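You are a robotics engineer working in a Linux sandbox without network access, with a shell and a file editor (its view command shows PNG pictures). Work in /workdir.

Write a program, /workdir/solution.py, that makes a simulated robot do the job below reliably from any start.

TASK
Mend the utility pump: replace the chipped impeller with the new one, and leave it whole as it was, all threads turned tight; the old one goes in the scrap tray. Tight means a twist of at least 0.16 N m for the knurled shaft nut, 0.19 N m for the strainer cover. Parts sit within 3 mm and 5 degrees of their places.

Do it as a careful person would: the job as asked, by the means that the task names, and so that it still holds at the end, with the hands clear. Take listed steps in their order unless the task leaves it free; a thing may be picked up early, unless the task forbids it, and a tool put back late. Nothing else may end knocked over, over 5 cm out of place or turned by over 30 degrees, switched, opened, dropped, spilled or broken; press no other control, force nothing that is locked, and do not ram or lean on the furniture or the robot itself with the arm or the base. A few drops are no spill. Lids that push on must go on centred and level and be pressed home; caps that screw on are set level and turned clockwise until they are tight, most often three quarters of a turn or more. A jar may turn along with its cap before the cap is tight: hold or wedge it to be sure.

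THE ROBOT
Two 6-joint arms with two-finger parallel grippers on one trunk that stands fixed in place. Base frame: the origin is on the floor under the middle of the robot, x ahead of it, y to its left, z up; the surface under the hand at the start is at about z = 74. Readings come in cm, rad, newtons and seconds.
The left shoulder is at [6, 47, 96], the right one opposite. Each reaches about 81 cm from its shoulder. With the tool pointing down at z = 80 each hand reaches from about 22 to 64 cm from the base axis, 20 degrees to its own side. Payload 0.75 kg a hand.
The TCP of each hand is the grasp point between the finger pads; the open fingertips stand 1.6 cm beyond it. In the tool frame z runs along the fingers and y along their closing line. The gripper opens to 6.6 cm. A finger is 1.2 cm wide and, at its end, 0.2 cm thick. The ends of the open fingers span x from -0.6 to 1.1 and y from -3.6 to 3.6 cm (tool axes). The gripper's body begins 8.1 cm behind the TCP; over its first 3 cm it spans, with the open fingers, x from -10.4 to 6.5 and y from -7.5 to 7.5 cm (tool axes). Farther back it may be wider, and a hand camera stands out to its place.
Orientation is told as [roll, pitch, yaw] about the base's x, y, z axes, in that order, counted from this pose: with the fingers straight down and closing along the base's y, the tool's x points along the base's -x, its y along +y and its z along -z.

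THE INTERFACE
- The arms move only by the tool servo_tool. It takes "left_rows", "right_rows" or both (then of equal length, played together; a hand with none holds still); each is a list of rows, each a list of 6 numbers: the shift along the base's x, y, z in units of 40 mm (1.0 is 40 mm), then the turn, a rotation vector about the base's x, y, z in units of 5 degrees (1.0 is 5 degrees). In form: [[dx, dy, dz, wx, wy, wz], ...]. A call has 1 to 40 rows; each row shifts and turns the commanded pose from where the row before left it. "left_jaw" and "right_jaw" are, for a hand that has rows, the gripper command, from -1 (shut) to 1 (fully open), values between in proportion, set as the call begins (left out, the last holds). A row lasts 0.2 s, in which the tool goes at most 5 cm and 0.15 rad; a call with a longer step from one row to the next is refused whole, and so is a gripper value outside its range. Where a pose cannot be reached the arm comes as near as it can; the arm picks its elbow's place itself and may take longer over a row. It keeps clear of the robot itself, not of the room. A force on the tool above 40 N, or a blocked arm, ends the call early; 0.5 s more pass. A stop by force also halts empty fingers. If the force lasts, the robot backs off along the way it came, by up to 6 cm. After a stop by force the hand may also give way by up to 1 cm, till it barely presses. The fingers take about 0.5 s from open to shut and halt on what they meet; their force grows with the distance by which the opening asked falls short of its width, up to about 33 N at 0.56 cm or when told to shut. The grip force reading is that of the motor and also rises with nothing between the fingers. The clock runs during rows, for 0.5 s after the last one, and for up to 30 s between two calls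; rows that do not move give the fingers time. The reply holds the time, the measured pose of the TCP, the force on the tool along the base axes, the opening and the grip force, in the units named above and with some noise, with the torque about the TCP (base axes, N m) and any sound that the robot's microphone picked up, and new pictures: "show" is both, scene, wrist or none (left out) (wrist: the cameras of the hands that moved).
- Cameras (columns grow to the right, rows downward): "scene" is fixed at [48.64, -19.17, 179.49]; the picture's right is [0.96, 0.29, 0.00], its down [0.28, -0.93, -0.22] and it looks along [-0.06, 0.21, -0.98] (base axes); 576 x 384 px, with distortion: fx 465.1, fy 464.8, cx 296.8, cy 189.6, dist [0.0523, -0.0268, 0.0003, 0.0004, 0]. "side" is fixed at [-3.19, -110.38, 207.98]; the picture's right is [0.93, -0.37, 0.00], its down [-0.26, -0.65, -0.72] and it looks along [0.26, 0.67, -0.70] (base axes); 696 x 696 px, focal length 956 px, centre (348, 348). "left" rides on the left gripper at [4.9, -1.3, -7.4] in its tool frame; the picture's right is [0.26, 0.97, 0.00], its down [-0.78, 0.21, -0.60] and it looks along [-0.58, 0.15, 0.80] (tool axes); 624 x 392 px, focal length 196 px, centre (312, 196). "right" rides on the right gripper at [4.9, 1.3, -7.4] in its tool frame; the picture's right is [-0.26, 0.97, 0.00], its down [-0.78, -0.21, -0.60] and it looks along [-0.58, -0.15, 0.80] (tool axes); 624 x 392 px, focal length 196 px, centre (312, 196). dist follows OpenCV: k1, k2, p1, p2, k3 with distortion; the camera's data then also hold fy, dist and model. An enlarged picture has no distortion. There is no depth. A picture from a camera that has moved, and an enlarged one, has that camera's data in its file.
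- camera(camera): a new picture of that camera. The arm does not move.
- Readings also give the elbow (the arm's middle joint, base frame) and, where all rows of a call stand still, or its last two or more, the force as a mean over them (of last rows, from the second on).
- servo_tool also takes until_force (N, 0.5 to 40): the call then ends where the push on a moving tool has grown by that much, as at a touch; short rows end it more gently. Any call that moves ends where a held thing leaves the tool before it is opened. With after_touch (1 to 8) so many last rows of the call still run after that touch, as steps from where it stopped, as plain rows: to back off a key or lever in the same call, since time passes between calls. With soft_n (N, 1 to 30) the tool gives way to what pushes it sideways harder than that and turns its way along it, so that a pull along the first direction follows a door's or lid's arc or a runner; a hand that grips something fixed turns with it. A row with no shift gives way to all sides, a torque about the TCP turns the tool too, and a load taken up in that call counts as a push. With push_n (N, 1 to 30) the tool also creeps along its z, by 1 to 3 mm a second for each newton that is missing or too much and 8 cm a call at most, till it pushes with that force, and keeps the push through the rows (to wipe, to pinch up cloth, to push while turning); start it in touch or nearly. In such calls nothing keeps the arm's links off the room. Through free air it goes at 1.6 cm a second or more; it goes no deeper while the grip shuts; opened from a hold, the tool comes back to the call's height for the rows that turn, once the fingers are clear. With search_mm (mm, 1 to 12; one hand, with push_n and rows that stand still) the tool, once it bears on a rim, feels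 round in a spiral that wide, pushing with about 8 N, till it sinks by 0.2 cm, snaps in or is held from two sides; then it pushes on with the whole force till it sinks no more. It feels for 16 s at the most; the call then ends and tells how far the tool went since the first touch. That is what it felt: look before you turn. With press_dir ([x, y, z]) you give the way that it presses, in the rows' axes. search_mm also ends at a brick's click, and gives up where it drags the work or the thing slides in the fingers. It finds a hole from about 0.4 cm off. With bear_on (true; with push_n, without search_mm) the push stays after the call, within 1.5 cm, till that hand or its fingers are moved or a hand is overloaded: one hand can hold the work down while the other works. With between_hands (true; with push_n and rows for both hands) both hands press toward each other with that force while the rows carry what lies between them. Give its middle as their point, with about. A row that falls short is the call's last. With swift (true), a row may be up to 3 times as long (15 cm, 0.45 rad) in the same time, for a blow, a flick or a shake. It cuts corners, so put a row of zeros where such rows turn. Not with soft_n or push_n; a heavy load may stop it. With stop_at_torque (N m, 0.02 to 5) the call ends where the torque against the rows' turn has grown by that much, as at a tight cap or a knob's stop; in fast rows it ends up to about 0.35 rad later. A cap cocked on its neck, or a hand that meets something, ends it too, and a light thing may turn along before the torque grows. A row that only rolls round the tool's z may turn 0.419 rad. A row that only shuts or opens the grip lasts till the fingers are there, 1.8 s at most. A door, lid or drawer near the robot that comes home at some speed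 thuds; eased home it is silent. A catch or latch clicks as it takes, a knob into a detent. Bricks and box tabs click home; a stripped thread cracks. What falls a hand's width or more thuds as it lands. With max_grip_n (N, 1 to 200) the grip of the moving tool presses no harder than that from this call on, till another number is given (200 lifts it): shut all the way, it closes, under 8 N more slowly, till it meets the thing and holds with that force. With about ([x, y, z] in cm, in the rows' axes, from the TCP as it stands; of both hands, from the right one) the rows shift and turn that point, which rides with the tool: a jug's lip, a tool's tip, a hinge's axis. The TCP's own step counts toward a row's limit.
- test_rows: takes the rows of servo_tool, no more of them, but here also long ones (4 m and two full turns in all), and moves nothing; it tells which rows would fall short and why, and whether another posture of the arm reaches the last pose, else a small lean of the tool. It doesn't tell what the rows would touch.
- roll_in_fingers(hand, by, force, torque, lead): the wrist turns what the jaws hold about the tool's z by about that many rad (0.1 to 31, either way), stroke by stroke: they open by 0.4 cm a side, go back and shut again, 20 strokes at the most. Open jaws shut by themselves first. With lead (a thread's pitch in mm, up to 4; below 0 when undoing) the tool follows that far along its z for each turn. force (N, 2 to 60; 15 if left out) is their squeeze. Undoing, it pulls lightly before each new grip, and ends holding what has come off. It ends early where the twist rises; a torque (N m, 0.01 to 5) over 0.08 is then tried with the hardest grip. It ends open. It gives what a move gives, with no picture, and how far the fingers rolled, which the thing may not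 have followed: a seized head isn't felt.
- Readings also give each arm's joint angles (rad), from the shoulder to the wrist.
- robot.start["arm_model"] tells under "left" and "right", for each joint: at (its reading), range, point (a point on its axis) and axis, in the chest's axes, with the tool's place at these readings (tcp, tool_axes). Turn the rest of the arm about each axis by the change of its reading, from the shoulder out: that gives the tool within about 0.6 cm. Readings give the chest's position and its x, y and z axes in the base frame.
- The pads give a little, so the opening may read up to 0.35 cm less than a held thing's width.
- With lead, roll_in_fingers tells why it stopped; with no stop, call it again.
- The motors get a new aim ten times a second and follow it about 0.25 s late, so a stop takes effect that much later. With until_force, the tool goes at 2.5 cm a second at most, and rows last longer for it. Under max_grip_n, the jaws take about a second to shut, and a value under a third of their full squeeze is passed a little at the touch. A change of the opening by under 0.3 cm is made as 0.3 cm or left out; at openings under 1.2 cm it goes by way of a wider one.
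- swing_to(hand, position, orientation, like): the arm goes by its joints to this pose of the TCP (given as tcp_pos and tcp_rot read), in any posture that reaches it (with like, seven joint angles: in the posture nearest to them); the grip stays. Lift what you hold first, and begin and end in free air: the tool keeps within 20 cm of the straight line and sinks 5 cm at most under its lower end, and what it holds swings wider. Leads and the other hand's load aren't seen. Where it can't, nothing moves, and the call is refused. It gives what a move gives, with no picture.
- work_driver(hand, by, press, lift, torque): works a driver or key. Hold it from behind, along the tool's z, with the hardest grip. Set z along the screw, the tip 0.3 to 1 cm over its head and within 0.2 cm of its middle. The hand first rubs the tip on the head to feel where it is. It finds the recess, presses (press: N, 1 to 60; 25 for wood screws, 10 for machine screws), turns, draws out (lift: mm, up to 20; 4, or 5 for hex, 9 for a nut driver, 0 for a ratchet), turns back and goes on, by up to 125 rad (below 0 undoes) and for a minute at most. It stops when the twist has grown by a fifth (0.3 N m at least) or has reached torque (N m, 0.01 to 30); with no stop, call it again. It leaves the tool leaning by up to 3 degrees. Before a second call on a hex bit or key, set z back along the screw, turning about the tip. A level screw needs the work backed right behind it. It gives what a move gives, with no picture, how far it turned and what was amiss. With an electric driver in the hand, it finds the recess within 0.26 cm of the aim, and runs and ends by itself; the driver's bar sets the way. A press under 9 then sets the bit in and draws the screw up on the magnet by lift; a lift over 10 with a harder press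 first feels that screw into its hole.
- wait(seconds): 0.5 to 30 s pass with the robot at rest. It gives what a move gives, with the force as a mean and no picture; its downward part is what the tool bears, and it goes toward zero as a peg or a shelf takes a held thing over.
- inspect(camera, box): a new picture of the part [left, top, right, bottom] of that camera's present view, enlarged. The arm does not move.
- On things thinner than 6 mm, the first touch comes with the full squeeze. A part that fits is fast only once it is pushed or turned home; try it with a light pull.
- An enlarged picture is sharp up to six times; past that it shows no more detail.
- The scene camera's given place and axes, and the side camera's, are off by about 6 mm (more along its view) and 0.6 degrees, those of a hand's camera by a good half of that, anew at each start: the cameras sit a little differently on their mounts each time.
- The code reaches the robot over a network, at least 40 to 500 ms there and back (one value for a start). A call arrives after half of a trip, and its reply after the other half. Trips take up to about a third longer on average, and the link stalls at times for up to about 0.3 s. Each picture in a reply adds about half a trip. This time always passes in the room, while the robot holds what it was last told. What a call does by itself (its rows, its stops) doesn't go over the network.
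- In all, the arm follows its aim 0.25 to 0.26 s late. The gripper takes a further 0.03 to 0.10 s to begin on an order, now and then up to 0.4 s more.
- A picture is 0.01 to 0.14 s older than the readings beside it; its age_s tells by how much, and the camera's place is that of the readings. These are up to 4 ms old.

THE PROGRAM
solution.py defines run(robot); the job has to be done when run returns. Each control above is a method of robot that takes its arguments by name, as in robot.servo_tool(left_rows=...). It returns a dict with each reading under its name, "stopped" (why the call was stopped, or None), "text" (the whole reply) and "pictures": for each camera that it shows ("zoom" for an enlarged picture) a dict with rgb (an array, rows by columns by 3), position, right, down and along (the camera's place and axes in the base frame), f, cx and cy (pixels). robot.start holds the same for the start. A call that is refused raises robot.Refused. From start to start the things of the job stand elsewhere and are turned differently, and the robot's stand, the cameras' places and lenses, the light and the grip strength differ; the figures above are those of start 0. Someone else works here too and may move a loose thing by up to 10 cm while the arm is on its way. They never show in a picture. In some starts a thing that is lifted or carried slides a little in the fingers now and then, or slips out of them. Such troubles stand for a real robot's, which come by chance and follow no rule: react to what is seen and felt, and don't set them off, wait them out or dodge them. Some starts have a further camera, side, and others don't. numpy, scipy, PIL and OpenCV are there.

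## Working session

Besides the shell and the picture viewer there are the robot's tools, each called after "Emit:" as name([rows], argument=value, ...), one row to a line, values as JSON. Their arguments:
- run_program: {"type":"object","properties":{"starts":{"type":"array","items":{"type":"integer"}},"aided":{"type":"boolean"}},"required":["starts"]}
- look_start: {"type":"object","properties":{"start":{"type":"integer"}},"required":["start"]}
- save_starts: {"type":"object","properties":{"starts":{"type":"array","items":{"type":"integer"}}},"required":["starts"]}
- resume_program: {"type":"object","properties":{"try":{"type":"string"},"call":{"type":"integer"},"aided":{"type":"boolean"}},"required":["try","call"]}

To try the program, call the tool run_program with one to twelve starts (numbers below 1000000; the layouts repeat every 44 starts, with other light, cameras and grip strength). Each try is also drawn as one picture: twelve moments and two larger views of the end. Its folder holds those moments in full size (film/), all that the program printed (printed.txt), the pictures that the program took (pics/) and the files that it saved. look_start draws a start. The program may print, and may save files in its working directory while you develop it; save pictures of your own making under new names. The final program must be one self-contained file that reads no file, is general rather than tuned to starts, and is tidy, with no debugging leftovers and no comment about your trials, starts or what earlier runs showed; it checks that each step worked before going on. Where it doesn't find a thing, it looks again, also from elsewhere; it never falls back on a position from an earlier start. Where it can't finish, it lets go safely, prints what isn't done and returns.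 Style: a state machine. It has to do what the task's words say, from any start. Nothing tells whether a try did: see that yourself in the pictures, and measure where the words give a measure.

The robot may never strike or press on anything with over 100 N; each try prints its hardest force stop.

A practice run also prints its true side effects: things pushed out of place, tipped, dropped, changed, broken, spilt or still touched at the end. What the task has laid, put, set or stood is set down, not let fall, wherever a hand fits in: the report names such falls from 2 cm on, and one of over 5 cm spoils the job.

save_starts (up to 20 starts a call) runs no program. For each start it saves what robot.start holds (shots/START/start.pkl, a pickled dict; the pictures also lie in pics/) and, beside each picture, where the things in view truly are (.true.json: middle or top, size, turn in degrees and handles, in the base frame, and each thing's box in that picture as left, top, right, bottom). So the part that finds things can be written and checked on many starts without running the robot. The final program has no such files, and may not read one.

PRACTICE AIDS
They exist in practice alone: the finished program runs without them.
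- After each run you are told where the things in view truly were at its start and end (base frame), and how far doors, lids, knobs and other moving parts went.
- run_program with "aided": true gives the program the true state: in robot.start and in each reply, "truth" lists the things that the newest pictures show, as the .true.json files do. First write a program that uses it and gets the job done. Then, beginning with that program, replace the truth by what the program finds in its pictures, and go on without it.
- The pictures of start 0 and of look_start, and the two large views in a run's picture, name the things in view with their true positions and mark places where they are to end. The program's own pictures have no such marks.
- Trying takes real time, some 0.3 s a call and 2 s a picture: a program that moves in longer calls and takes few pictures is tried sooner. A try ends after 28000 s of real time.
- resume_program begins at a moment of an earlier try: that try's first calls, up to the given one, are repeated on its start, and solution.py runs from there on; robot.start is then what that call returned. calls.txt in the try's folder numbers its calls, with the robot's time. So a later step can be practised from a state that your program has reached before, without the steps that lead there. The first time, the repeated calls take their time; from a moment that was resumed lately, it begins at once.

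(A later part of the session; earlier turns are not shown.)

```bash
cd /workdir && cat src/f_bench.py
```

```text
# ---------------------------------------------------------------- the bench: what is where, and moving things about

LEANS = np.array([0, 10, 20, 30]) * DEG


class Bench:
    def __init__(self, robot):
        self.link = Link(robot)
        self.hands = [Hand(self.link, side) for side in ("left", "right")]
        self.cameras = [Camera(self.link, name) for name in ("scene", "side") if name in robot.start["pictures"]]
        self.worker = self.scrapper = None          # the hands that reach the pump and the tray
        self.board = self.pump = None
        self.mounted = {OLD, NUT, COVER}
        self.places = {}                            # where each loose thing was last seen
        self.uneven = []                            # spots of the board where nothing can be set down
        self.vanes = {}                             # how whole each pair of an impeller's vanes looks

    def holder(self, part):
        return next((hand for hand in self.hands if hand.load is part), None)

    def taker(self, part):
        return self.scrapper if part is OLD else self.worker

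    def height(self, pose):
        return pose.p[2] - self.pump.p[2]

    # ---- room to move

    def posts(self, but=None):
        """The pump and the loose things as upright posts."""
        x, y, z = self.pump.p
        posts = [(x, y, 8.3, BOARD_Z + 2.2), (x, y, 5.7, z + 0.4), (*self.pump([7, 0, 0])[:2], 2.2, z),
                 (x, y, COVER.radius, z + COVER.height) if COVER in self.mounted else (x, y, 3.6, z + SHAFT_TOP + 0.3)]
        return np.array(posts + [(*pose.p[:2], thing.radius, pose.p[2] + thing.height)
                                 for thing, pose in self.places.items()
                                 if thing is not but and thing not in self.mounted and not self.holder(thing)])

    def surroundings(self, part, foot):
        """The posts that count for a grasp at foot; beyond the board's far edge something tall may stand."""
        fence = [(*self.board([BOARD_HALF[0] + 500 + gap, 0, 0])[:2], 500, top) for gap, top in ((2, 80), (4.5, 86), (6.5, 102))]
        return np.r_[self.posts(part)[4 if foot[2] > self.pump.p[2] - 1 else 0:], fence]

    def merit(self, hand, tool, part, posts):
        """The least of the room round the open gripper and the reach to spare, in cm, up to 2."""
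        return min(clearance(tool(gripper_points(part.gape)), posts), hand.slack(tool) - 0.5, 2.0)

    def cleared(self, hand, poses, floor):
        """By how much these poses have to be raised to keep the hand clear of things and above a floor."""
        points = np.array([pose(hand.outline()) for pose in poses])
        rise = max(floor - points[..., 2].min(), 0.0)
        while clearance(points + UP * rise, self.posts()).min() < 2.0:
            rise += 0.5
        return rise

    def travel(self, hand, target, **options):
        """Goes up as far as needed, across and down."""
        here, stops = hand.pose, []
        if size((target.p - here.p)[:2]) > 1.5 or size(rotvec(target.R @ here.R.T)) > 10 * DEG:
            low = min(here.p[2], target.p[2])
            ends = [pose.raised(low - pose.p[2]) for pose in (here, target)]
            safe = low + 0.6 + self.cleared(hand, ends[:1] + hand.way(*ends, 3.0), BOARD_Z + COVER.height + 1.5)
            stops = [hand.eased(pose.raised(safe - pose.p[2]), spare=ROOMY) for pose in (here, target) if safe - pose.p[2] > 0.9]
        for stop in stops + [target]:
            for _ in range(2):
                stopped = hand.go(stop, **options)
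                hand.check_load()
                if stopped:
                    raise Setback(f"the {hand.name} hand was stopped on its way")
                if size(stop.p - hand.pose.p) < 1.4:
                    break

    def send_home(self, *hands):
        for hand in hands:
            if size(hand.pose.p - hand.home.p) > 5:
                self.travel(hand, hand.home)

    def bring(self, hand, target, **options):
        """Takes one hand to work, with the other out of its way."""
        self.send_home(*(other for other in self.hands if other is not hand))
        self.travel(hand, target, **options)

    def look_from(self, hand, point, R, distance=22.0):
        pose = hand.lookout(point, R, distance)
        pose = hand.eased(pose.raised(self.cleared(hand, [pose], BOARD_Z + 6)), spare=ROOMY)
        self.bring(hand, pose, opening=None if hand.load else 6.6)

    # ---- looking

    def support(self, view, thing, foot):
        """Where along the line of sight the thing stands: on the board or beside it."""
        face = foot + UP * thing.face
        on_board = np.all(np.abs(self.board.inv()(view.on_plane(face, BOARD_Z + thing.face))[:2]) < BOARD_HALF)
        return view.on_plane(face, (BOARD_Z if on_board and thing is not TRAY else TABLE_Z) + thing.face) - UP * thing.face

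    def search(self, camera, thing, centre, half, fitter=fit_thing):
        """Looks for a thing on the level of centre and notes where it is; gives whether it was there."""
        view = camera.view(centre + lattice(half + thing.radius, half + thing.radius, *np.eye(3)[:2]))
        for foot in likely_places(view, thing, centre, half):
            guess = Pose(foot if foot[2] > BOARD_Z + 5 else self.support(view, thing, foot))
            if self.examine(camera, thing, guess, 3.0 if thing is TRAY else 0.3 + 0.3 * thing.radius, 1.5, fitter):
                return True
        return False

    def examine(self, camera, thing, guess, doubt, depth=0.5, fitter=fit_thing):
        """Looks closely at a thing and notes where it is; gives whether it was there."""
        view = camera.view(thing.hull(guess, doubt + 0.4))
        load = getattr(camera, "load", None)
        if load:
            view.hide(load.hull(camera.pose @ camera.grip, 0.2))
        fit = fitter(view, thing, guess, doubt, depth)
        slid = doubt > 2 and np.any(fit.agree < 0.25 * fit.seen - 1)        # a box's fit may slide along two of its sides
        if fit.share < 0.52 or fit.count < 20 or slid or not is_like(view, thing, fit):
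            return False
        hubs = [self.pump([0, 0, OLD.seat])] + [pose.p for other, pose in self.places.items() if other in (OLD, NEW)]
        if thing is NUT and any(size(fit.pose.p - hub) < 0.9 for hub in hubs):      # a hub looks much like the nut
            return False
        self.note(thing, fit)
        return True

    def note(self, thing, fit):
        self.places[thing] = fit.pose if fit.pose.tilt > 5 * DEG else Pose(fit.pose.p, spin(fit.pose.yaw))
        if thing.shape is impeller_shape:
            self.vanes[thing] = (fit.agree[:6] / np.maximum(fit.seen[:6], 1)).reshape(2, 3).min(0)

    def lose(self, part, place):
        """Notes where a part that slipped out of the fingers will have come down."""
        if part not in self.mounted:
            on_pump = size((place - self.pump.p)[:2]) < FLANGE_RADIUS + 0.5 and place[2] > self.pump.p[2]
            self.places[part] = Pose([*place[:2], self.pump.p[2] + 1.5 if on_pump else BOARD_Z])

    def overlook(self, thing, centre):
        """Looks for a thing with the fixed cameras, ever wider, and then with the hands' from along the board."""
        self.send_home(*self.hands)
        for camera in self.cameras:
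            if any(self.search(camera, thing, centre, half) for half in (15, 30, 60)):
                return
        for y in (0, -20, 20, -40, 40):
            point = np.array([*self.board([0, y, 0])[:2], centre[2]])
            hand = min(self.hands, key=lambda hand: size(point - hand.shoulder))
            self.look_from(hand, point + UP * 8, spin(hand.heading(point)) @ DOWN)
            if self.search(hand, thing, point, 25):
                return
        raise Setback(f"the {thing.name} is nowhere to be seen")

    def find(self, part):
        """Brings a hand over a loose part and sees where it now is: on the bench or on the pump, level or tilted."""
        for attempt in range(3):
            if attempt == 2:
                self.overlook(part, np.array([*self.places[part].p[:2], BOARD_Z]))
            _, hand, tool = self.own_grasp(part) if self.own_grasp(part)[0] > 0.6 else self.any_grasp(part)
            place = self.places[part].p
            self.look_from(hand, place, spin(hand.heading(place) + 1.6) @ DOWN if attempt == 1 else tool.R)
            hand.locate(self.board)
            levels = [(np.array([*place[:2], BOARD_Z]), 14)]
            if size((place - self.pump.p)[:2]) < 10:
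                levels.insert(0 if place[2] > BOARD_Z + 5 else 1, (self.pump([0, 0, 1.5]), 6))
            if any(self.search(hand, part, *level, fitter) for fitter in (fit_thing, fit_tilted) for level in levels):
                return
        raise Setback(f"the {part.name} can't be seen from close by")

    def see_load(self, hand, view):
        """Measures how the load sits in the fingers; it may have slid or pivoted there."""
        part, guess = hand.load, hand.pose @ hand.grip
        fits = []
        for angle in np.array([0, 12, -12, 25, -25]) * DEG:
            start = guess.moved(rotation=hand.pose.R[:, 1] * angle, pivot=hand.pose(pad_point(part)))
            fits.append(fit_thing(view, part, start, 0.6, 0.6, 6 * DEG))
            if fits[-1].share > 0.62:
                break
        fit = max(fits, key=lambda fit: fit.share)
        if fit.share < 0.4:
            hand.follow([], 3)
            hand.check_load()
            raise Setback(f"the {part.name} can't be made out in the fingers")
        hand.grip = hand.pose.inv() @ fit.pose
        return fit.pose

    def feel(self, hand):
        hand.check_load()
        self.see_load(hand, hand.view(hand.load.hull(hand.pose @ hand.grip, 1.2)))

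    def sight(self, part):
        """Measures the pump, and a part on it or in the hand above it, in one picture; gives the part's pose."""
        hand = self.worker
        guess = hand.pose @ hand.grip if hand.load else self.places[part]
        view = hand.view(np.r_[self.pump(arc(FLANGE_RADIUS + 0.6, 0, 12)[0]), part.hull(guess, 0.8)])
        if hand.load:
            pose = self.see_load(hand, view)
        else:
            fit = fit_thing(view, part, Pose(guess.p, spin(guess.yaw)), 0.7)
            if fit.share < 0.42:
                raise Setback(f"the {part.name} isn't to be seen on the pump")
            self.note(part, fit)
            pose = fit.pose
        view.hide(part.hull(pose, 0.1))
        fit = fit_pump(view, self.pump, 0.7)
        if fit.count < 20 or fit.share < 0.4:
            raise Setback("the pump's flange can't be made out")
        self.pump = Pose(fit.pose.p, spin(fit.pose.yaw))
        if part is NUT and not hand.load:       # its size tells its distance less well than the shaft's axis does
            ray, off = pose([0, 0, part.height]) - view.pose.p, self.pump.p - pose.p
            pose = self.places[part] = Pose(pose.p + ray * (off[:2] @ ray[:2]) / (ray[:2] @ ray[:2]))
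        return pose

    # ---- choosing grasps and spots

    def grasp_yaws(self, hand, part, pose):
        """The tool's yaws to choose from, each with its drawback. An impeller is taken by two vane tips."""
        heading = hand.heading(pose.p)
        if part.shape is not impeller_shape:
            return [(heading + turned, 0.2 * abs(turned)) for turned in np.arange(-150, 151, 30) * DEG]
        whole = self.vanes.get(part, np.ones(3))
        turns = [(wrap(pose.yaw + (60 * k - 91) * DEG - heading), whole.max() - whole[k % 3]) for k in range(6)]
        return [(heading + turned, 0.2 * abs(turned) + flaw) for turned, flaw in turns if abs(turned) < 2.7]

    def best_grasp(self, part, pose, hands, leans):
        """The merit, hand and tool pose of the best way to take a part that stands at pose."""
        posts, options = self.surroundings(part, pose.p), []
        for hand, lean in itertools.product(hands, leans):
            for yaw, drawback in self.grasp_yaws(hand, part, pose):
                tool = grasp_pose(part, pose.p, yaw, lean).moved(rotation=swing(UP, pose.R[:, 2]), pivot=pose.p)
                merit, slope = self.merit(hand, tool, part, posts), abs(tool.R[2, 1])
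                options.append((merit - drawback - lean - 3 * slope - (merit < 0.6), merit, hand, tool))
        return max(options, key=lambda option: option[0])[1:]

    def tray_lean(self):
        """How far the tool has to lean to reach into the tray; some lean also keeps its body back from what stands there."""
        hand, foot = self.scrapper, self.places[TRAY].p
        leans = np.arange(15, 41, 5) * DEG
        return next((lean for lean in leans if hand.slack(grasp_pose(OLD, foot, hand.heading(foot), lean)) > 2), leans[-1])

    def own_grasp(self, part, pose=None):
        """The best grasp with which the part can go straight to where it belongs."""
        leans = [0.0] if part.thread else LEANS if part is NEW else [self.tray_lean()]
        return self.best_grasp(part, pose or self.places[part], [self.taker(part)], leans)

    def any_grasp(self, part):
        return self.best_grasp(part, self.places[part], self.hands, LEANS)

    def free_spot(self, hand):
        """The foot and yaw at which to set the load down, so that it can be taken from there to where it belongs."""
        part, options = hand.load, []
        posts = self.surroundings(part, self.board.p)
        taken = np.r_[posts, [(*spot[:2], 3.8, 100) for spot in self.uneven]]
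        end = np.sign(self.board.inv()(self.worker.shoulder)[1])
        for spot in lattice(24, 2, *np.eye(3)[:2]):
            foot = self.board(spot)
            room = clearance(foot[None], taken) - part.radius
            if np.any(np.abs(spot[:2]) > BOARD_HALF - max(part.radius + 0.6, 3.4)) or room < 1.0:
                continue
            liking = 0.1 * min(room, 6) + (0.04 * min(end * spot[1], 20) - 0.03 * abs(spot[0] + 2) if part.thread else 0)
            for turned in np.arange(-90, 91, 30) * DEG:
                yaw = hand.load_yaw(hand.heading(foot) + turned)
                tool = hand.placing(foot, yaw)
                score = liking - 0.2 * abs(turned) - (7 + 3 * abs(turned)) * (tool @ hand.grip).tilt
                options.append((score, self.merit(hand, tool, part, posts) if hand.slack(tool) < 0.7 else
                                min(clearance(tool(gripper_points(part.gape)), posts), 2.0), foot, yaw))
        best = (-np.inf, None, None)
        for score, merit, foot, yaw in sorted(options, key=lambda option: -option[0] - option[1]):
            if score + merit <= best[0]:
                break
            merit = min(merit, self.own_grasp(part, Pose(foot, spin(yaw)))[0])
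            if merit > 0.8 and score + merit > best[0]:
                best = (score + merit, foot, yaw)
        if best[1] is None:
            raise Setback(f"there is no room to set the {part.name} down")
        return best[1:]

    # ---- picking up and setting down

    def pick(self, hand, part, tool):
        """Takes a part that was just found, with about this tool pose, and lifts it a little."""
        grip = tool.inv() @ self.places[part]
        period = part.period if part.shape is impeller_shape else 1e-9

        def target():
            turned = self.places[part].yaw - (tool @ grip).yaw
            pose = self.places[part] @ Pose(R=spin(wrap(turned, period) - turned))
            return hand.eased(pose @ grip.inv(), pad_point(part))

        self.bring(hand, target().raised(4.5), opening=part.gape)
        hand.level(target())
        for above in (1.6, 0.0):
            if not self.examine(hand, part, self.places[part], 0.8):
                raise Setback(f"the {part.name} isn't where it was")
            hand.level(target(), 2 * DEG)
            settled = hand.settle(target().raised(above), pad_point(part), along=0.5 if above else 0.18)
        if not (settled and hand.grab(part, self.places[part])):
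            hand.let_go(part.gape, 5.0)
            raise Setback(f"the fingers didn't get the {part.name}")
        hand.rise(3.5)
        self.feel(hand)

    def set_down(self, hand, foot, yaw):
        """Lowers the load onto foot from above it, and lets go once it rests there."""
        part = hand.load
        self.travel(hand, hand.placing(foot + UP * 3.5, yaw))
        self.feel(hand)
        target = hand.placing(foot, yaw)
        hand.level(target, 1.5 * DEG)
        first = part.radius * np.sin((target @ hand.grip).tilt)
        if hand.lower(foot, first + 0.3) > first + 0.9:
            self.uneven.append(foot)
            hand.rise(3.5)
            raise Setback(f"something is in the way of the {part.name}")
        self.places[part] = Pose([*hand.pose(hand.grip.p)[:2], foot[2]], spin((hand.pose @ hand.grip).yaw))
        hand.let_go(part.gape, 4.0)
```

```bash
cd /workdir && cat src/g_job.py; cat dev/dbg.py; cat dev/mk.sh
```

```text
# ---------------------------------------------------------------- the job

class Job(Bench):
    """Each public method is the action of a state; it returns when its step is done, or raises Setback."""

    def __init__(self, robot):
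        super().__init__(robot)
        self.hexagon = None         # the yaw of the shaft's hexagon on the pump
        self.setbacks = Counter()

    def survey(self, _):
        for hand in self.hands:
            hand.go(hand.home, opening=6.6)
        self.board = self._board()
        self.pump = self.board @ Pose(FLANGE)
        for hand in self.hands:
            self._acquaint(hand)
        self.overlook(COVER, self.pump.p)
        self.pump = Pose([*self.places[COVER].p[:2], self.pump.p[2]], self.pump.R)
        self.overlook(NEW, self.board.p)
        self.uneven = [self.places[NEW].p]
        self.overlook(TRAY, np.array([*self.board.p[:2], TABLE_Z]))
        self.scrapper = min(self.hands, key=lambda hand: size(self.places[TRAY].p - hand.shoulder))
        self.worker = max(self.hands, key=lambda hand: hand.slack(grasp_pose(COVER, self.pump.p, 0)) + 2 * (hand is self.scrapper))

    def _board(self):
        for camera in self.cameras:
            fit = find_board(camera.view())
            if fit.share > 0.6 and np.sum(fit.agree > 15) >= 3:
                return fit.pose
        for hand in self.hands:
            hand.go(tool_pose([24, 0.25 * hand.shoulder[1], 108], 0))
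            fit = find_board(hand.view())
            hand.go(hand.home)
            if fit.share > 0.4 and np.sum(fit.agree > 10) >= 3:
                return fit.pose
        raise Setback("the board is nowhere to be seen")

    def _acquaint(self, hand):
        """Finds where the hand's camera sits on it, and then where the hand truly is."""
        side, calibrated = np.sign(hand.shoulder[1]), False
        for x, y, yaw in ((-10, 20, 0), (-8, 16, -0.5), (-12, 24, 0.5), (-6, 12, -1.0)):
            if hand.lost or not calibrated:
                self.bring(hand, hand.eased(tool_pose(self.board([x, side * y, 26]), side * yaw)))
                calibrated = calibrated or hand.calibrate()
                hand.locate(self.board)
        if hand.lost or not calibrated:
            raise Setback(f"the {hand.name} hand can't get its bearings")

    # ---- work on the pump

    def _come_over(self, part, yaw):
        """Brings the open hand over a part on the pump and looks at it."""
        hand = self.worker
        if hand.load:
            hand.let_go(part.gape)
        if part not in self.places:
            self.places[part] = self.pump @ Pose([0, 0, part.seat])
        hover = hand.eased(grasp_pose(part, self.places[part].p + UP * 3.5, yaw), pad_point(part))
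        self.bring(hand, hover, opening=part.gape)
        hand.locate(self.board)
        hand.level(hover)
        self.sight(part)

    def _take_hold(self, part, yaw):
        """Grips a part on the pump from just above it; gives the height of its foot."""
        hand = self.worker
        for _ in range(3):
            pose = self.sight(part)
            target = hand.eased(grasp_pose(part, pose.p, yaw), pad_point(part), 1.1 if part.thread else 2.4)
            hand.level(target, 2 * DEG)
            if hand.settle(target, pad_point(part), 0.12, 0.2) and hand.grab(part, pose):
                return self.height(pose)
            hand.let_go(part.gape)
        raise Setback(f"the fingers didn't get the {part.name} on the pump")

    def _wind_back(self, part, yaw):
        self.worker.let_go(part.gape)
        self.worker.roll_to(yaw, step=0.4)

    def _lift_off(self, part):
        hand = self.worker
        self.mounted.discard(part)
        hand.rise(SHAFT_TOP + 2.2 - self.height(hand.pose @ hand.grip), step=0.5)

    def _offer(self, part, yaw, first, touch, across):
        """Brings the load over the pump and lowers it until it rests; gives its pose in the pump's frame.

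        At the height first it has to be within across cm of the axis; at the height touch it should come to rest.
        """
        hand = self.worker
        self.bring(hand, hand.placing(self.pump([0, 0, first + 3.2]), yaw))
        hand.locate(self.board)
        self.feel(hand)
        for _ in range(4):
            target = hand.placing(self.pump([0, 0, first + 2.7]), yaw)
            hand.level(target)
            hand.settle(target, hand.grip.p, 0.25, 0.4)
            self.sight(part)
            hand.lower(self.pump([0, 0, first]), until=1.3)
            self.sight(part)
            hand.lower(self.pump([0, 0, first]), until=0.4)
            if size((hand.pose(hand.grip.p) - self.pump.p)[:2]) < across:
                break
        hand.lower(self.pump([0, 0, touch]), first - touch)
        pose = self.sight(part)
        return self.pump.inv() @ pose

    def _back_off(self, part, why):
        self._lift_off(part)
        raise Setback(f"the {part.name} {why}")

    def unscrew(self, part):
        hand, thread = self.worker, part.thread
        yaw = hand.heading(self.pump.p) - STROKE / 2
        rise = thread.lead * STROKE / (2 * np.pi)
        self._come_over(part, yaw)
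        for _ in range(int((thread.mouth - part.seat) / rise) + 6):
            height = self._take_hold(part, yaw) + rise
            hand.roll(STROKE, rise)
            if height > thread.mouth - 0.18 and hand.opening > part.width - 0.3 and hand.comes_away():
                return self._lift_off(part)
            self.places[part] = self.places[part].raised(rise)
            self._wind_back(part, yaw)
        raise Setback(f"the {part.name} doesn't come loose")

    def pull(self, part):
        """Works the tight impeller up its hexagon by turning it to and fro."""
        hand = self.worker
        self._come_over(part, hand.heading(self.pump.p))
        if self.hexagon is None:
            self.hexagon = self.places[part].yaw - self.pump.yaw
        yaw = min(self.grasp_yaws(hand, part, self.places[part]), key=lambda option: option[1])[0]
        hand.roll_to(yaw)
        height = self._take_hold(part, yaw)
        start = hand.pose.p[2]
        for k in range(20):
            hand.wiggle(min(5 + k / 3, 8))
            risen = hand.pose.p[2] - start
            self.places[part] = Pose(self.pump([0, 0, min(height + risen, HEX_TOP)]), self.places[part].R)
            if height + risen > HEX_TOP + 0.3 and self.height(self.sight(part)) > HEX_TOP + 0.15:
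                return self._lift_off(part)
            if hand.opening < part.width - 0.25:
                break
        raise Setback(f"the {part.name} still sits on the shaft")

    def slip_on(self, part):
        """Threads the impeller over the shaft and starts it on the hexagon."""
        hand = self.worker
        yaw = hand.load_yaw(hand.heading(self.pump.p))
        yaw += wrap(self.pump.yaw + self.hexagon - yaw, part.period)
        if self._offer(part, yaw, SHAFT_TOP, HEX_TOP, 0.2).p[2] > HEX_TOP + 0.6:
            self._back_off(part, "rests on the shaft")
        for k in range(8):
            hand.wiggle(-5 - k / 2)
            pose = self.sight(part)
            if self.height(pose) < HEX_TOP - 0.3:
                self.mounted.add(part)
                self.places[part] = pose
                return
        self._back_off(part, "doesn't go onto the hexagon")

    def press_home(self, part):
        hand = self.worker
        if not hand.load:
            self._come_over(part, hand.split(hand.pose)[0])
            yaw = min(self.grasp_yaws(hand, part, self.places[part]), key=lambda option: option[1])[0]
            hand.roll_to(yaw)
            self._take_hold(part, yaw)
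        height = HEX_TOP
        for k in range(10):
            hand.wiggle(-min(8 + 1.5 * k, 18))
            before, height = height, self.height(self.sight(part))
            if height < part.seat + 0.15 and before - height < 0.07 or hand.opening < part.width - 0.2:
                break
        self.places[part] = Pose(self.pump([0, 0, part.seat]), spin(self.pump.yaw + self.hexagon))
        hand.nudge(UP * 0.5)
        hand.let_go(part.gape, 3.0)
        if self.height(self.sight(part)) > part.seat + 0.17:
            raise Setback(f"the {part.name} isn't home yet")

    def start_thread(self, part):
        """Sets the part on its thread, gives it a first turn and tries it with a light pull."""
        hand, thread = self.worker, part.thread
        yaw = hand.heading(self.pump.p) + STROKE / 2
        pose = self._offer(part, hand.load_yaw(yaw), thread.rim, thread.mouth, 0.6 * thread.play)
        if size(pose.p[:2]) > thread.play or pose.p[2] > thread.mouth + 0.3 or pose.tilt > 5 * DEG:
            self._back_off(part, "doesn't enter its thread")
        start = hand.split(hand.pose)[0]
        if hand.roll_to(yaw - STROKE, step=0.2, push_n=3, stop_at_torque=0.15):
            hand.check_load()
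            hand.roll_to(start)
            if hand.comes_away():
                self._back_off(part, "binds on its thread")
        elif hand.comes_away():
            self._back_off(part, "hasn't caught its thread")
        self.mounted.add(part)
        self.places[part] = Pose(self.pump([0, 0, thread.mouth - 0.8 * thread.lead]))
        self._wind_back(part, yaw)

    def tighten(self, part):
        hand, thread = self.worker, part.thread
        yaw = hand.heading(self.pump.p) + STROKE / 2
        rise = thread.lead * STROKE / (2 * np.pi)
        if hand.load or abs(hand.split(hand.pose)[0] - yaw) > 0.2:
            self._come_over(part, yaw)
        stopped = False
        for _ in range(int((thread.mouth - part.seat) / rise) + 8):
            friction = self._wrist_friction() if stopped else None
            left = self._take_hold(part, yaw - 10 * DEG * bool(stopped)) - part.seat
            if stopped and left < 0.2 and self._snug(part, friction):
                return hand.let_go(part.gape, 3.0)
            step = 0.14 if left > 0.25 else 0.09
            angle = min(hand.split(hand.pose)[0] - yaw + STROKE, (ROWS - 0.5) * step)       # one call, one baseline for the torque
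            stopped = hand.roll(-angle, -rise * angle / STROKE, step, rest=0, stop_at_torque=0.1)
            stopped = stopped or left < 0.04 or hand.opening < part.width - 0.2
            self._wind_back(part, yaw)
        raise Setback(f"the {part.name} doesn't get tight")

    def _wrist_friction(self):
        """The torque reading of the empty hand while it turns in small steps."""
        return np.mean([self.worker.twist_step() for _ in range(5)][1:])

    def _snug(self, part, friction):
        """Turns on in small steps until the twist is felt to be enough; False if it doesn't rise that far.

        The readings are noisy: the fewer of them there are, the further they have to lie above the mark.
        The pads slip over the knurl's corners and bite on its flats, so a falling twist is no reason to stop.
        """
        twists = []
        for k in range(25):
            twists.append(self.worker.twist_step() - friction)
            if any(np.mean(twists[-n:]) > part.thread.twist + 0.2 / n for n in range(1, len(twists) + 1)):
                return True
            if k >= 11 and np.mean(twists[-12:]) < 0.05:
                break
        return False

    # ---- carrying

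    def park(self, part):
        """Leaves the part standing free on the board, where the hand that needs it next can take it."""
        if not self.holder(part):
            self.find(part)
            if self.own_grasp(part)[0] > 0.6 and self.places[part].p[2] < BOARD_Z + 5:
                return
            merit, hand, tool = self.any_grasp(part)
            if merit < 0.2:
                raise Setback(f"no hand can get at the {part.name}")
            self.pick(hand, part, tool)
        hand = self.holder(part)
        foot, yaw = self.free_spot(hand)
        self.travel(hand, hand.placing(foot + UP * 12, yaw))
        hand.locate(self.board)
        self.set_down(hand, foot, yaw)

    def fetch(self, part):
        """Has the part in the hand that is to put it in place, in a grip that will do for that."""
        hand = self.taker(part)
        if self.holder(part):
            self.feel(self.holder(part))
        else:
            self.find(part)
            merit, _, tool = self.own_grasp(part)
            if merit > 0.6:
                self.pick(hand, part, tool)
        if hand.load is not part or not self._well_held(hand):
            raise Setback(f"the {part.name} has to be taken anew")

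    def _well_held(self, hand):
        part = hand.load
        pad = hand.grip.inv()(pad_point(part)) - UP * part.pinch
        if part is OLD:
            foot = self.places[TRAY].p
            return pad[2] > -0.9 and (hand.placing(foot, hand.load_yaw(hand.heading(foot))) @ hand.grip).tilt < 12 * DEG
        straight = -hand.grip.R[2, 2] > np.cos((7 if part.thread else 40) * DEG)
        return straight and size(pad[:2]) < 0.5 and abs(pad[2]) < 0.55 and abs(hand.opening - part.width) < 0.2

    def _over(self, point):
        hand = self.scrapper
        return hand.placing(point, hand.load_yaw(hand.heading(point)))

    def _gate(self):
        """A point from which the way to the tray leads straight away from the shoulder."""
        shoulder = self.scrapper.shoulder
        return np.array([*(shoulder + 30 * unit((self.places[TRAY].p - shoulder) * [1, 1, 0]))[:2], BOARD_Z + 10])

    def scrap(self, part):
        hand = self.scrapper
        for again in (False, True):
            if again:
                self.travel(hand, self._over(self._gate()))
                self.overlook(TRAY, self.places[TRAY].p)
            self.bring(hand, self._over(self._gate()))
            self.look_from(hand, self.places[TRAY].p, self._over(self.places[TRAY].p).R, 30.0)
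            if self.search(hand, TRAY, self.places[TRAY].p, 13):
                break
        else:
            raise Setback("the scrap tray can't be seen from close by")
        self.travel(hand, self._over(self.places[TRAY]([0, 0, TRAY.height + 4])))
        if not self.examine(hand, TRAY, self.places[TRAY], 1.0):
            raise Setback("the scrap tray isn't where it was")
        floor = self.places[TRAY]([0, 0, TRAY_FLOOR])
        self.set_down(hand, floor, hand.load_yaw(hand.heading(floor)))

    def check_tray(self, part):
        hand, floor = self.scrapper, self.places[TRAY]([0, 0, TRAY_FLOOR])
        if self.holder(part) or size((self.places[part].p - floor)[:2]) > 12:
            raise Setback(f"the {part.name} hasn't got to the tray")
        self.look_from(hand, floor, hand.pose.R)
        self.examine(hand, TRAY, self.places[TRAY], 1.0)
        seen = self.examine(hand, part, self.places[part], 1.2) or self.search(hand, part, floor, 8, fit_tilted)
        self.travel(hand, tool_pose(self._gate() + UP * 10, hand.heading(floor)))
        place = self.places[TRAY].inv()(self.places[part].p)
        if not seen or np.abs(place[:2]).max() > 4.2 or place[2] > TRAY.height - 0.5:
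            raise Setback(f"the {part.name} isn't seen in the tray")

    def withdraw(self, _):
        self.send_home(*self.hands)

    def give_up(self):
        """Sets down what a hand still holds, on a free spot or else right below it, and clears both hands."""
        for hand, attempt in itertools.product(self.hands, range(4)):
            try:
                if hand.load and hand.load not in self.mounted:
                    if attempt < 2:
                        self.park(hand.load)
                    else:
                        hand.lower(np.array([*hand.pose(hand.grip.p)[:2], TABLE_Z]), 18)
                if hand.load:
                    hand.let_go(hand.load.gape, 5.0)
                if self.pump:
                    self.send_home(hand)
            except Exception as setback:
                print(f"While giving up: {setback}.")


STATES = {
    # state:            action, its part, the next state, the state after a setback
    "survey":           (Job.survey, None, "unscrew cover", "survey"),
    "unscrew cover":    (Job.unscrew, COVER, "park cover", "unscrew cover"),
    "park cover":       (Job.park, COVER, "unscrew nut", "park cover"),
    "unscrew nut":      (Job.unscrew, NUT, "park nut", "unscrew nut"),
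    "park nut":         (Job.park, NUT, "pull old", "park nut"),
    "pull old":         (Job.pull, OLD, "pass old on", "pull old"),
    "pass old on":      (Job.park, OLD, "fetch old", "pass old on"),
    "fetch old":        (Job.fetch, OLD, "scrap old", "pass old on"),
    "scrap old":        (Job.scrap, OLD, "check tray", "check tray"),
    "check tray":       (Job.check_tray, OLD, "fetch new", "fetch old"),
    "fetch new":        (Job.fetch, NEW, "slip new on", "re-lay new"),
    "re-lay new":       (Job.park, NEW, "fetch new", "re-lay new"),
    "slip new on":      (Job.slip_on, NEW, "press new home", "fetch new"),
    "press new home":   (Job.press_home, NEW, "fetch nut", "press new home"),
    "fetch nut":        (Job.fetch, NUT, "start nut", "re-lay nut"),
    "re-lay nut":       (Job.park, NUT, "fetch nut", "re-lay nut"),
    "start nut":        (Job.start_thread, NUT, "tighten nut", "fetch nut"),
    "tighten nut":      (Job.tighten, NUT, "fetch cover", "tighten nut"),
    "fetch cover":      (Job.fetch, COVER, "start cover", "re-lay cover"),
    "re-lay cover":     (Job.park, COVER, "fetch cover", "re-lay cover"),
    "start cover":      (Job.start_thread, COVER, "tighten cover", "fetch cover"),
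    "tighten cover":    (Job.tighten, COVER, "withdraw", "tighten cover"),
    "withdraw":         (Job.withdraw, None, "done", "withdraw"),
}
PATIENCE = 6            # setbacks in one state


def step(job, state):
    """Runs one state and gives the next."""
    action, part, after, instead = STATES[state]
    try:
        action(job, part)
    except Exception as setback:        # a refused call or any other fault counts as a setback, too
        print(f"{state}: {setback}.")
        job.setbacks[state] += 1
        if isinstance(setback, Dropped):
            job.lose(setback.part, setback.place)
        if action in (Job.unscrew, Job.pull) and part not in job.mounted:
            return after
        return instead if job.setbacks[state] < PATIENCE else "give up"
    return after


def run(robot):
    job, state = Job(robot), "survey"
    while state not in ("done", "give up"):
        last, state = state, step(job, state)
    if state == "done":
        print("The new impeller is in, nut and cover are tight, and the old impeller lies in the scrap tray.")
        return
    job.give_up()
    undone = []
    while last != "withdraw":
        undone.append(last)
        last = STATES[last][2]
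    print("Not done:", ", ".join(undone or ["withdraw"]) + ".")


# ======== development only
import pickle, traceback, time, os
np.set_printoptions(precision=2, suppress=True, linewidth=220)
LOG=[]; TRUTH={}; SNAP={}; TRACE=[]
THINGS={t.name:t for t in (COVER,NUT,OLD,NEW,TRAY)}
SHORT={'strainer cover':'cover','knurled':'nut','chipped':'old','new imp':'new','utility':'pump','scrap':'tray'}
def note(*a): TRACE.append(f"{len(LOG)+BASE[0]} t{NOW[0]:.0f} "+' '.join(str(x) for x in a))
BASE=[0]; NOW=[0]
_call=Link.call
def _logged(self,control,**a):
    r=_call(self,control,**a); NOW[0]=self.readings['t']
    for t in r.get('truth',[]): TRUTH[t['name']]=t
    LOG.append(dict(n=len(LOG)+1+BASE[0],name=control,k=a,r={k:v for k,v in self.readings.items() if k not in('pictures','arm_model')},stopped=r.get('stopped'),pics={c:{k:v for k,v in p.items() if k!='rgb'} for c,p in r.get('pictures',{}).items()}))
    if r.get('stopped'): note('  STOP',r['stopped'][:110])
    for l in r.get('text','').split('\n'):
        if 'sound' in l or 'microphone' in l or 'heard' in l: note('  SOUND',l[:140])
    return r
Link.call=_logged
_view=Camera.view
def _v(self,points=None):
    v=_view(self,points); LOG[-1].update(vpose=(v.pose.p,v.pose.R),side=self.name)
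    if isinstance(self,Hand): LOG[-1].update(mount=(self.mount.p,self.mount.R),tool=(self.pose.p,self.pose.R),load=self.load and self.load.name)
    return v
Camera.view=_v
def truth_of(name):
    key={'shaft nut':'knurled'}.get(name,name)
    for k,t in TRUTH.items():
        if key in k: return f"{t.get('centre') or t.get('top')} {t.get('foot_top_z')} y{t.get('yaw')} t{t.get('tilt')}"
    return ''
def fmt(x):
    if isinstance(x,Pose): return f"{x.p} y{x.yaw/DEG:.0f} t{x.tilt/DEG:.1f}"
    if isinstance(x,Fit): return f"{fmt(x.pose)} {x.agree} sh{x.share:.2f}"
    if isinstance(x,Thing): return x.name
    if isinstance(x,(float,np.floating)): return f"{x:.2f}"
    if isinstance(x,tuple): return '('+', '.join(fmt(y) for y in x)+')'
    if isinstance(x,Camera): return x.name
    return str(x)
def hs(h):
    yaw,lean=h.split(h.pose)
    return f"{h.name[0]} {h.pose.p} y{yaw/DEG:.0f} {(lean[:2]/DEG).round(1)} F{np.round(h.value('ft_force'))} Mz{h.value('moment')[2]} w{h.opening}"
def traced(name,extra):
    f=globals()[name]
    def g(*a,**k):
        r=f(*a,**k); note('   ',name,extra(a,r)); return r
    globals()[name]=g
def _ft(a,r):
    LOG[-1].setdefault('fits',[]).append((a[1].name,r.pose.p,r.pose.R,r.share,a[2].p,a[2].R)); return f"{a[1].name} {fmt(r)} | {truth_of(a[1].name)}"
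def _fp(a,r):
    LOG[-1].setdefault('fits',[]).append(('pump',r.pose.p,r.pose.R,r.share,a[1].p,a[1].R)); return f"{fmt(r)} {r.errors[:3]}"
traced('fit_thing',_ft); traced('fit_tilted',_ft); Bench.search.__defaults__=(fit_thing,); Bench.examine.__defaults__=(0.5,fit_thing); traced('fit_pump',_fp); traced('find_board',lambda a,r:fmt(r))
traced('fit_board',lambda a,r:f"{r.agree} d{r.pose.p-a[1].p} {(rotvec(r.pose.R@a[1].R.T)/DEG).round(1)} err{(r.errors[3:]/DEG).round(1)}")
traced('find_mount',lambda a,r:r and r.p)
def tracem(cls,name):
    f=getattr(cls,name)
    def g(self,*a,**k):
        n=len(LOG); r=f(self,*a,**k)
        h=self if isinstance(self,Hand) else None
        note('  ',name,f'[{len(LOG)-n}]',fmt(r)[:120] if r is not None else '',hs(h) if h else '',('| '+truth_of(h.load.name)) if h and h.load else ''); return r
    setattr(cls,name,g)
for _n in 'go settle lower roll wiggle comes_away grab let_go level'.split(): tracem(Hand,_n)
for _n in 'free_spot'.split(): tracem(Bench,_n)
for _n in '_offer _snug _wrist_friction _well_held'.split(): tracem(Job,_n)
class _P(pickle.Pickler):
    def persistent_id(self,o):
        if isinstance(o,Thing): return 'T'+o.name
        if isinstance(o,Link): return 'L'
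        if isinstance(o,type) and o in (Pose,Hand,Camera,Job): return 'C'+o.__name__
def snap(job):
    def enc(o):
        if isinstance(o,Thing): return ('T',o.name)
        if isinstance(o,Link): return ('L',)
        if isinstance(o,Pose): return ('P',o.p,o.R)
        if isinstance(o,Camera): return ('C',o.name)
        if isinstance(o,Counter): return ('N',dict(o))
        if isinstance(o,dict): return ('D',[(enc(k),enc(v)) for k,v in o.items()])
        if isinstance(o,set): return ('S',[enc(v) for v in o])
        if isinstance(o,list): return ('A',[enc(v) for v in o])
        return ('V',o)
    return dict(job=enc(job.__dict__),hands=[enc(h.__dict__) for h in job.hands],readings={k:v for k,v in job.link.readings.items() if k!='pictures'})
def unsnap(job,s):
    cams={c.name:c for c in job.hands+job.cameras}
    def dec(o):
        k=o[0]
        return THINGS[o[1]] if k=='T' else job.link if k=='L' else Pose(o[1],o[2]) if k=='P' else cams[o[1]] if k=='C' else Counter(o[1]) if k=='N' else {dec(a):dec(b) for a,b in o[1]} if k=='D' else {dec(v) for v in o[1]} if k=='S' else [dec(v) for v in o[1]] if k=='A' else o[1]
    job.__dict__.update(dec(s['job']))
    for h,d in zip(job.hands,s['hands']): h.__dict__.update(dec(d))
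    job.link.readings={**s['readings'],**job.link.readings}
VERBOSE=False; DROP={}; _LIFT={}
def _guard(f):
    def g(job,part):
        try: return f(job,part)
        except Setback as e: note('SETBACK',e); raise
        except Exception: note('FAULT',traceback.format_exc()); print('FAULT'); raise
    return g
for _n in {s[0].__name__ for s in STATES.values()}: setattr(Job,_n,_guard(getattr(Job,_n))); getattr(Job,_n).key=_n; _LIFT[_n]=getattr(Job,_n)
STATES={k:(_LIFT[s[0].__name__],*s[1:]) for k,s in STATES.items()}
_grab=Hand.grab; _follow=Hand.follow
def _g(self,part,pose):
    self.z0=self.read.p[2]; return _grab(self,part,pose)
def _f(self,*a,**k):
    r=_follow(self,*a,**k)
    if self.load and DROP.get(self.load.name) and 'push_n' not in k and self.read.p[2]>getattr(self,'z0',0)+(1.9 if self.load is NUT else 2.6):
        DROP[self.load.name]-=1; self.z0=1e3
        if DROP[self.load.name]==0:
            note('TEST DROP',self.load.name); _follow(self,[],1,opening=self.load.width+0.7); _follow(self,[],3,opening=0)
    return r
Hand.grab=_g; Hand.follow=_f
_step=step
def step(job,state):
    SNAP[len(LOG)+BASE[0]]=(state,snap(job)); note('STATE',state,f'real {time.time()-T0:.0f}')
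    if VERBOSE or state=='withdraw': print(f"[{len(LOG)+BASE[0]} t{NOW[0]:.0f} r{time.time()-T0:.0f}] {state}")
    if state==STOP_AT: return 'done'
    try: return _step(job,state)
    finally: save()
def save():
    pickle.dump(LOG,open('log.pkl','wb')); pickle.dump(SNAP,open('snap.pkl','wb')); open('trace.txt','w').write('\n'.join(TRACE)+'\n')
_run=run; T0=time.time(); RESUME=None; STOP_AT=None
def run(robot):
    for t in robot.start.get('truth',[]): TRUTH[t['name']]=t
    try:
        if not RESUME: return _run(robot)
        d,n=RESUME; first=pickle.load(open(f'/workdir/runs/{d}/start.pkl','rb')); now=dict(robot.start); BASE[0]=n
        robot.start.update({**first,**now,'pictures':first['pictures']}); state,s=pickle.load(open(f'/workdir/runs/{d}/snap.pkl','rb'))[n]
        job=Job(robot); job.link.readings=now; unsnap(job,s); job.setbacks.clear()
        while state not in('done','give up'): state=step(job,state)
    except Exception: print(traceback.format_exc()[-1200:])
    finally:
        save(); pickle.dump(robot.start,open('start.pkl','wb'))
#!/bin/bash
# mk.sh ["python settings"]
cd /workdir; cat src/*.py dev/dbg.py > solution.py; echo "$1" >> solution.py; python3 -m py_compile solution.py && python3 -m pyflakes solution.py 2>/dev/null
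```

```bash
cd /workdir && ls runs | tail -12 && for s in 12 47; do echo == $s; grep -n "STATE\|SETBACK\|TEST DROP\|FAULT\|STOP\|SOUND" runs/038_start$s/trace.txt | cut -c1-170 | tail -22; done
```

```text
034_start56
035_start56
036_start56
037_start56
038_start12
038_start45
038_start47
038_start51
038_start55
038_start56
038_start57
038_start6
== 12
1:0 t0 STATE survey real 0
16:19 t20 STATE unscrew cover real 20
37:40 t62 TEST DROP strainer cover
38:42 t66 SETBACK the strainer cover has left the fingers
39:42 t66 STATE park cover real 64
73:90 t142 STATE unscrew nut real 157
139:172 t295 TEST DROP shaft nut
140:174 t299 SETBACK the shaft nut has left the fingers
141:174 t299 STATE park nut real 365
158:197 t331 SETBACK there is no room to set the shaft nut down
159:197 t331 STATE park nut real 391
160:197 t331 SETBACK there is no room to set the shaft nut down
161:197 t331 STATE park nut real 392
162:197 t331 SETBACK there is no room to set the shaft nut down
163:197 t331 STATE park nut real 393
164:197 t331 SETBACK there is no room to set the shaft nut down
165:197 t331 STATE park nut real 394
166:197 t331 SETBACK there is no room to set the shaft nut down
167:197 t331 STATE park nut real 395
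168:197 t331 SETBACK there is no room to set the shaft nut down
169:197 t331 SETBACK there is no room to set the shaft nut down
170:197 t331 SETBACK there is no room to set the shaft nut down
== 47
1:0 t0 STATE survey real 0
16:19 t22 STATE unscrew cover real 26
38:43 t80 TEST DROP strainer cover
39:45 t83 SETBACK the strainer cover has left the fingers
40:45 t83 STATE park cover real 78
64:79 t138 STATE unscrew nut real 133
127:157 t306 TEST DROP shaft nut
128:158 t308   SOUND heard: thud
129:159 t310 SETBACK the shaft nut has left the fingers
130:159 t310 STATE park nut real 352
140:170 t315 SETBACK no hand can get at the shaft nut
141:170 t315 STATE park nut real 364
146:175 t325 SETBACK no hand can get at the shaft nut
147:175 t325 STATE park nut real 369
151:179 t328 SETBACK no hand can get at the shaft nut
152:179 t328 STATE park nut real 372
156:183 t331 SETBACK no hand can get at the shaft nut
157:183 t331 STATE park nut real 375
161:187 t334 SETBACK no hand can get at the shaft nut
162:187 t334 STATE park nut real 379
166:191 t337 SETBACK no hand can get at the shaft nut
```

```bash
cd /workdir && ls runs/038_start12 && cat dev/show.py && cat dev/t.py | head -60
```

```text
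calls.txt
film
film.png
log.pkl
pics
printed.txt
snap.pkl
solution.py
start.pkl
trace.txt
# show.py run n1 n2 ... : the pictures of these calls with their fits
exec(open('/workdir/dev/t.py').read())
d=sorted(glob.glob(f'/workdir/runs/{sys.argv[1]}*'))[0].split('/')[-1]
def calls(run):
    dd=f'/workdir/runs/{run}/'; L=pickle.load(open(dd+'log.pkl','rb'))
    fs=[f for f in sorted(glob.glob(dd+'pics/*.png'),key=lambda f:int(f.split('/')[-1].split('_')[0])) if '/000_' not in f]; E=[e for e in L if e['pics']]
    return {e['n']:(e,f) for e,f in zip(E,fs[len(fs)-len(E):])}
C=calls(d); SH={t.name:t.shape for t in (COVER,NUT,OLD,NEW,TRAY)}; SH['pump']=pump_shape
if __name__=='__main__':
    ims=[];lab=[]
    for n in sys.argv[2:]:
        e,f=C[int(n.rstrip('z'))]; v=View(load(f),Pose(*e['vpose']) if 'vpose' in e else None)
        k=1.0
        if n.endswith('z'): k=2.5
        im=draw(v,[(SH[x[0]],Pose(x[1],x[2])) for x in e.get('fits',[])],k,0.8)
        if k>1:
            x=e['fits'][0]; c=(v.pixels(x[1]+UP*0.7)*k).astype(int); c=np.clip(c,[312,196],[im.shape[1]-312,im.shape[0]-196]); im=im[c[1]-196:c[1]+196,c[0]-312:c[0]+312]
        ims.append(im); lab.append(n+' '+' '.join('%s %.2f'%(x[0][:9],x[3]) for x in e.get('fits',[])))
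    mont(ims,min(3,len(ims)),W=624,labels=lab)
import sys,glob,pickle,json,time
for _f in sorted(glob.glob('/workdir/src/*.py')): exec(compile(open(_f).read(),_f,'exec'))
np.set_printoptions(precision=3, suppress=True, linewidth=220)
def load(f):
    p=json.load(open(f[:-4]+'.json')); p['rgb']=cv2.imread(f)[:,:,::-1].copy(); return p
def start(i): return pickle.load(open(f'/workdir/shots/{i}/start.pkl','rb'))
def truth(i):
    T={}
    for f in glob.glob(f'/workdir/shots/{i}/pics/*.true.json'):
        for t in json.load(open(f))['things']: T[t['name']]=t
    return T
def readpose(r,h): return Pose(r[h+'_tcp_pos'],Rotation.from_euler('xyz',r[h+'_tcp_rot']).as_matrix()@DOWN)
def draw(view,items,k=1.0,gamma=1.0,nrm=0,grain=1.0):
    im=cv2.resize(((view.rgb[:,:,::-1]/255)**gamma*255).astype(np.uint8),None,fx=k,fy=k,interpolation=cv2.INTER_CUBIC)
    for shape,pose in items:
        for e in shape(pose.inv()(view.pose.p)):
            u,n=project_edges(view,pose(e.points),e.tangents@pose.R.T); f,at,_=match_edges(view,e,pose,2,grain); f&=abs(((at-u)*n).sum(1))<grain
            for a,b,ok in zip(u,n,f):
                if abs(a).max()<5000:
                    c=(0,255,0) if ok else (0,0,255)
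                    cv2.circle(im,tuple(np.round((a*k-.5)*16).astype(int)),12,c,-1,cv2.LINE_AA,4)
                    if nrm: cv2.line(im,tuple((a*k).astype(int)),tuple((a*k+b*nrm).astype(int)),c,1)
    return im
def mont(ims,nc,out='/workdir/m.png',W=None,labels=None):
    if W: ims=[cv2.resize(i,None,fx=W/i.shape[1],fy=W/i.shape[1],interpolation=cv2.INTER_AREA) for i in ims]
    H=max(i.shape[0] for i in ims);W=max(i.shape[1] for i in ims);o=[]
    for k,i in enumerate(ims):
        z=np.zeros((H,W,3),np.uint8); z[:i.shape[0],:i.shape[1]]=i; o.append(z)
        if labels: cv2.putText(z,str(labels[k]),(3,13),0,0.45,(0,0,0),3);cv2.putText(z,str(labels[k]),(3,13),0,0.45,(0,255,255),1)
    while len(o)%nc: o.append(o[0]*0)
    cv2.imwrite(out,np.vstack([np.hstack(o[k:k+nc]) for k in range(0,len(o),nc)]))
def views(run):
    d=f'/workdir/runs/{run}/'; L=pickle.load(open(d+'log.pkl','rb'))
    fs=[f for f in sorted(glob.glob(d+'pics/*.png')) if '/000_' not in f]; E=[e for e in L if e['pics']]
    out={}
    for e,f in zip(E,fs[len(fs)-len(E):]):
        v=View(load(f),Pose(*e['vpose']) if 'vpose' in e else None); v.e=e; v.picture=load(f); out[f.split('/')[-1][:3]]=v
    return out
def ortho(v,c,half,step=0.02,gamma=0.7):
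    s=np.arange(-half,half+step/2,step); g=np.stack(np.broadcast_arrays(s[None,:],-s[:,None],0.0),-1)+c
    u=(v.pixels(g)-0.5).astype(np.float32)
    im=cv2.remap(((v.rgb[:,:,::-1]/255)**gamma*255).astype(np.uint8),u[...,0],u[...,1],cv2.INTER_CUBIC)
    n=len(s)//2
    for k in range(-int(half),int(half)+1):
        for l in range(-int(half),int(half)+1): cv2.drawMarker(im,(n+int(round(k/step)),n+int(round(l/step))),(255,255,0),cv2.MARKER_CROSS,5)
    return im
```

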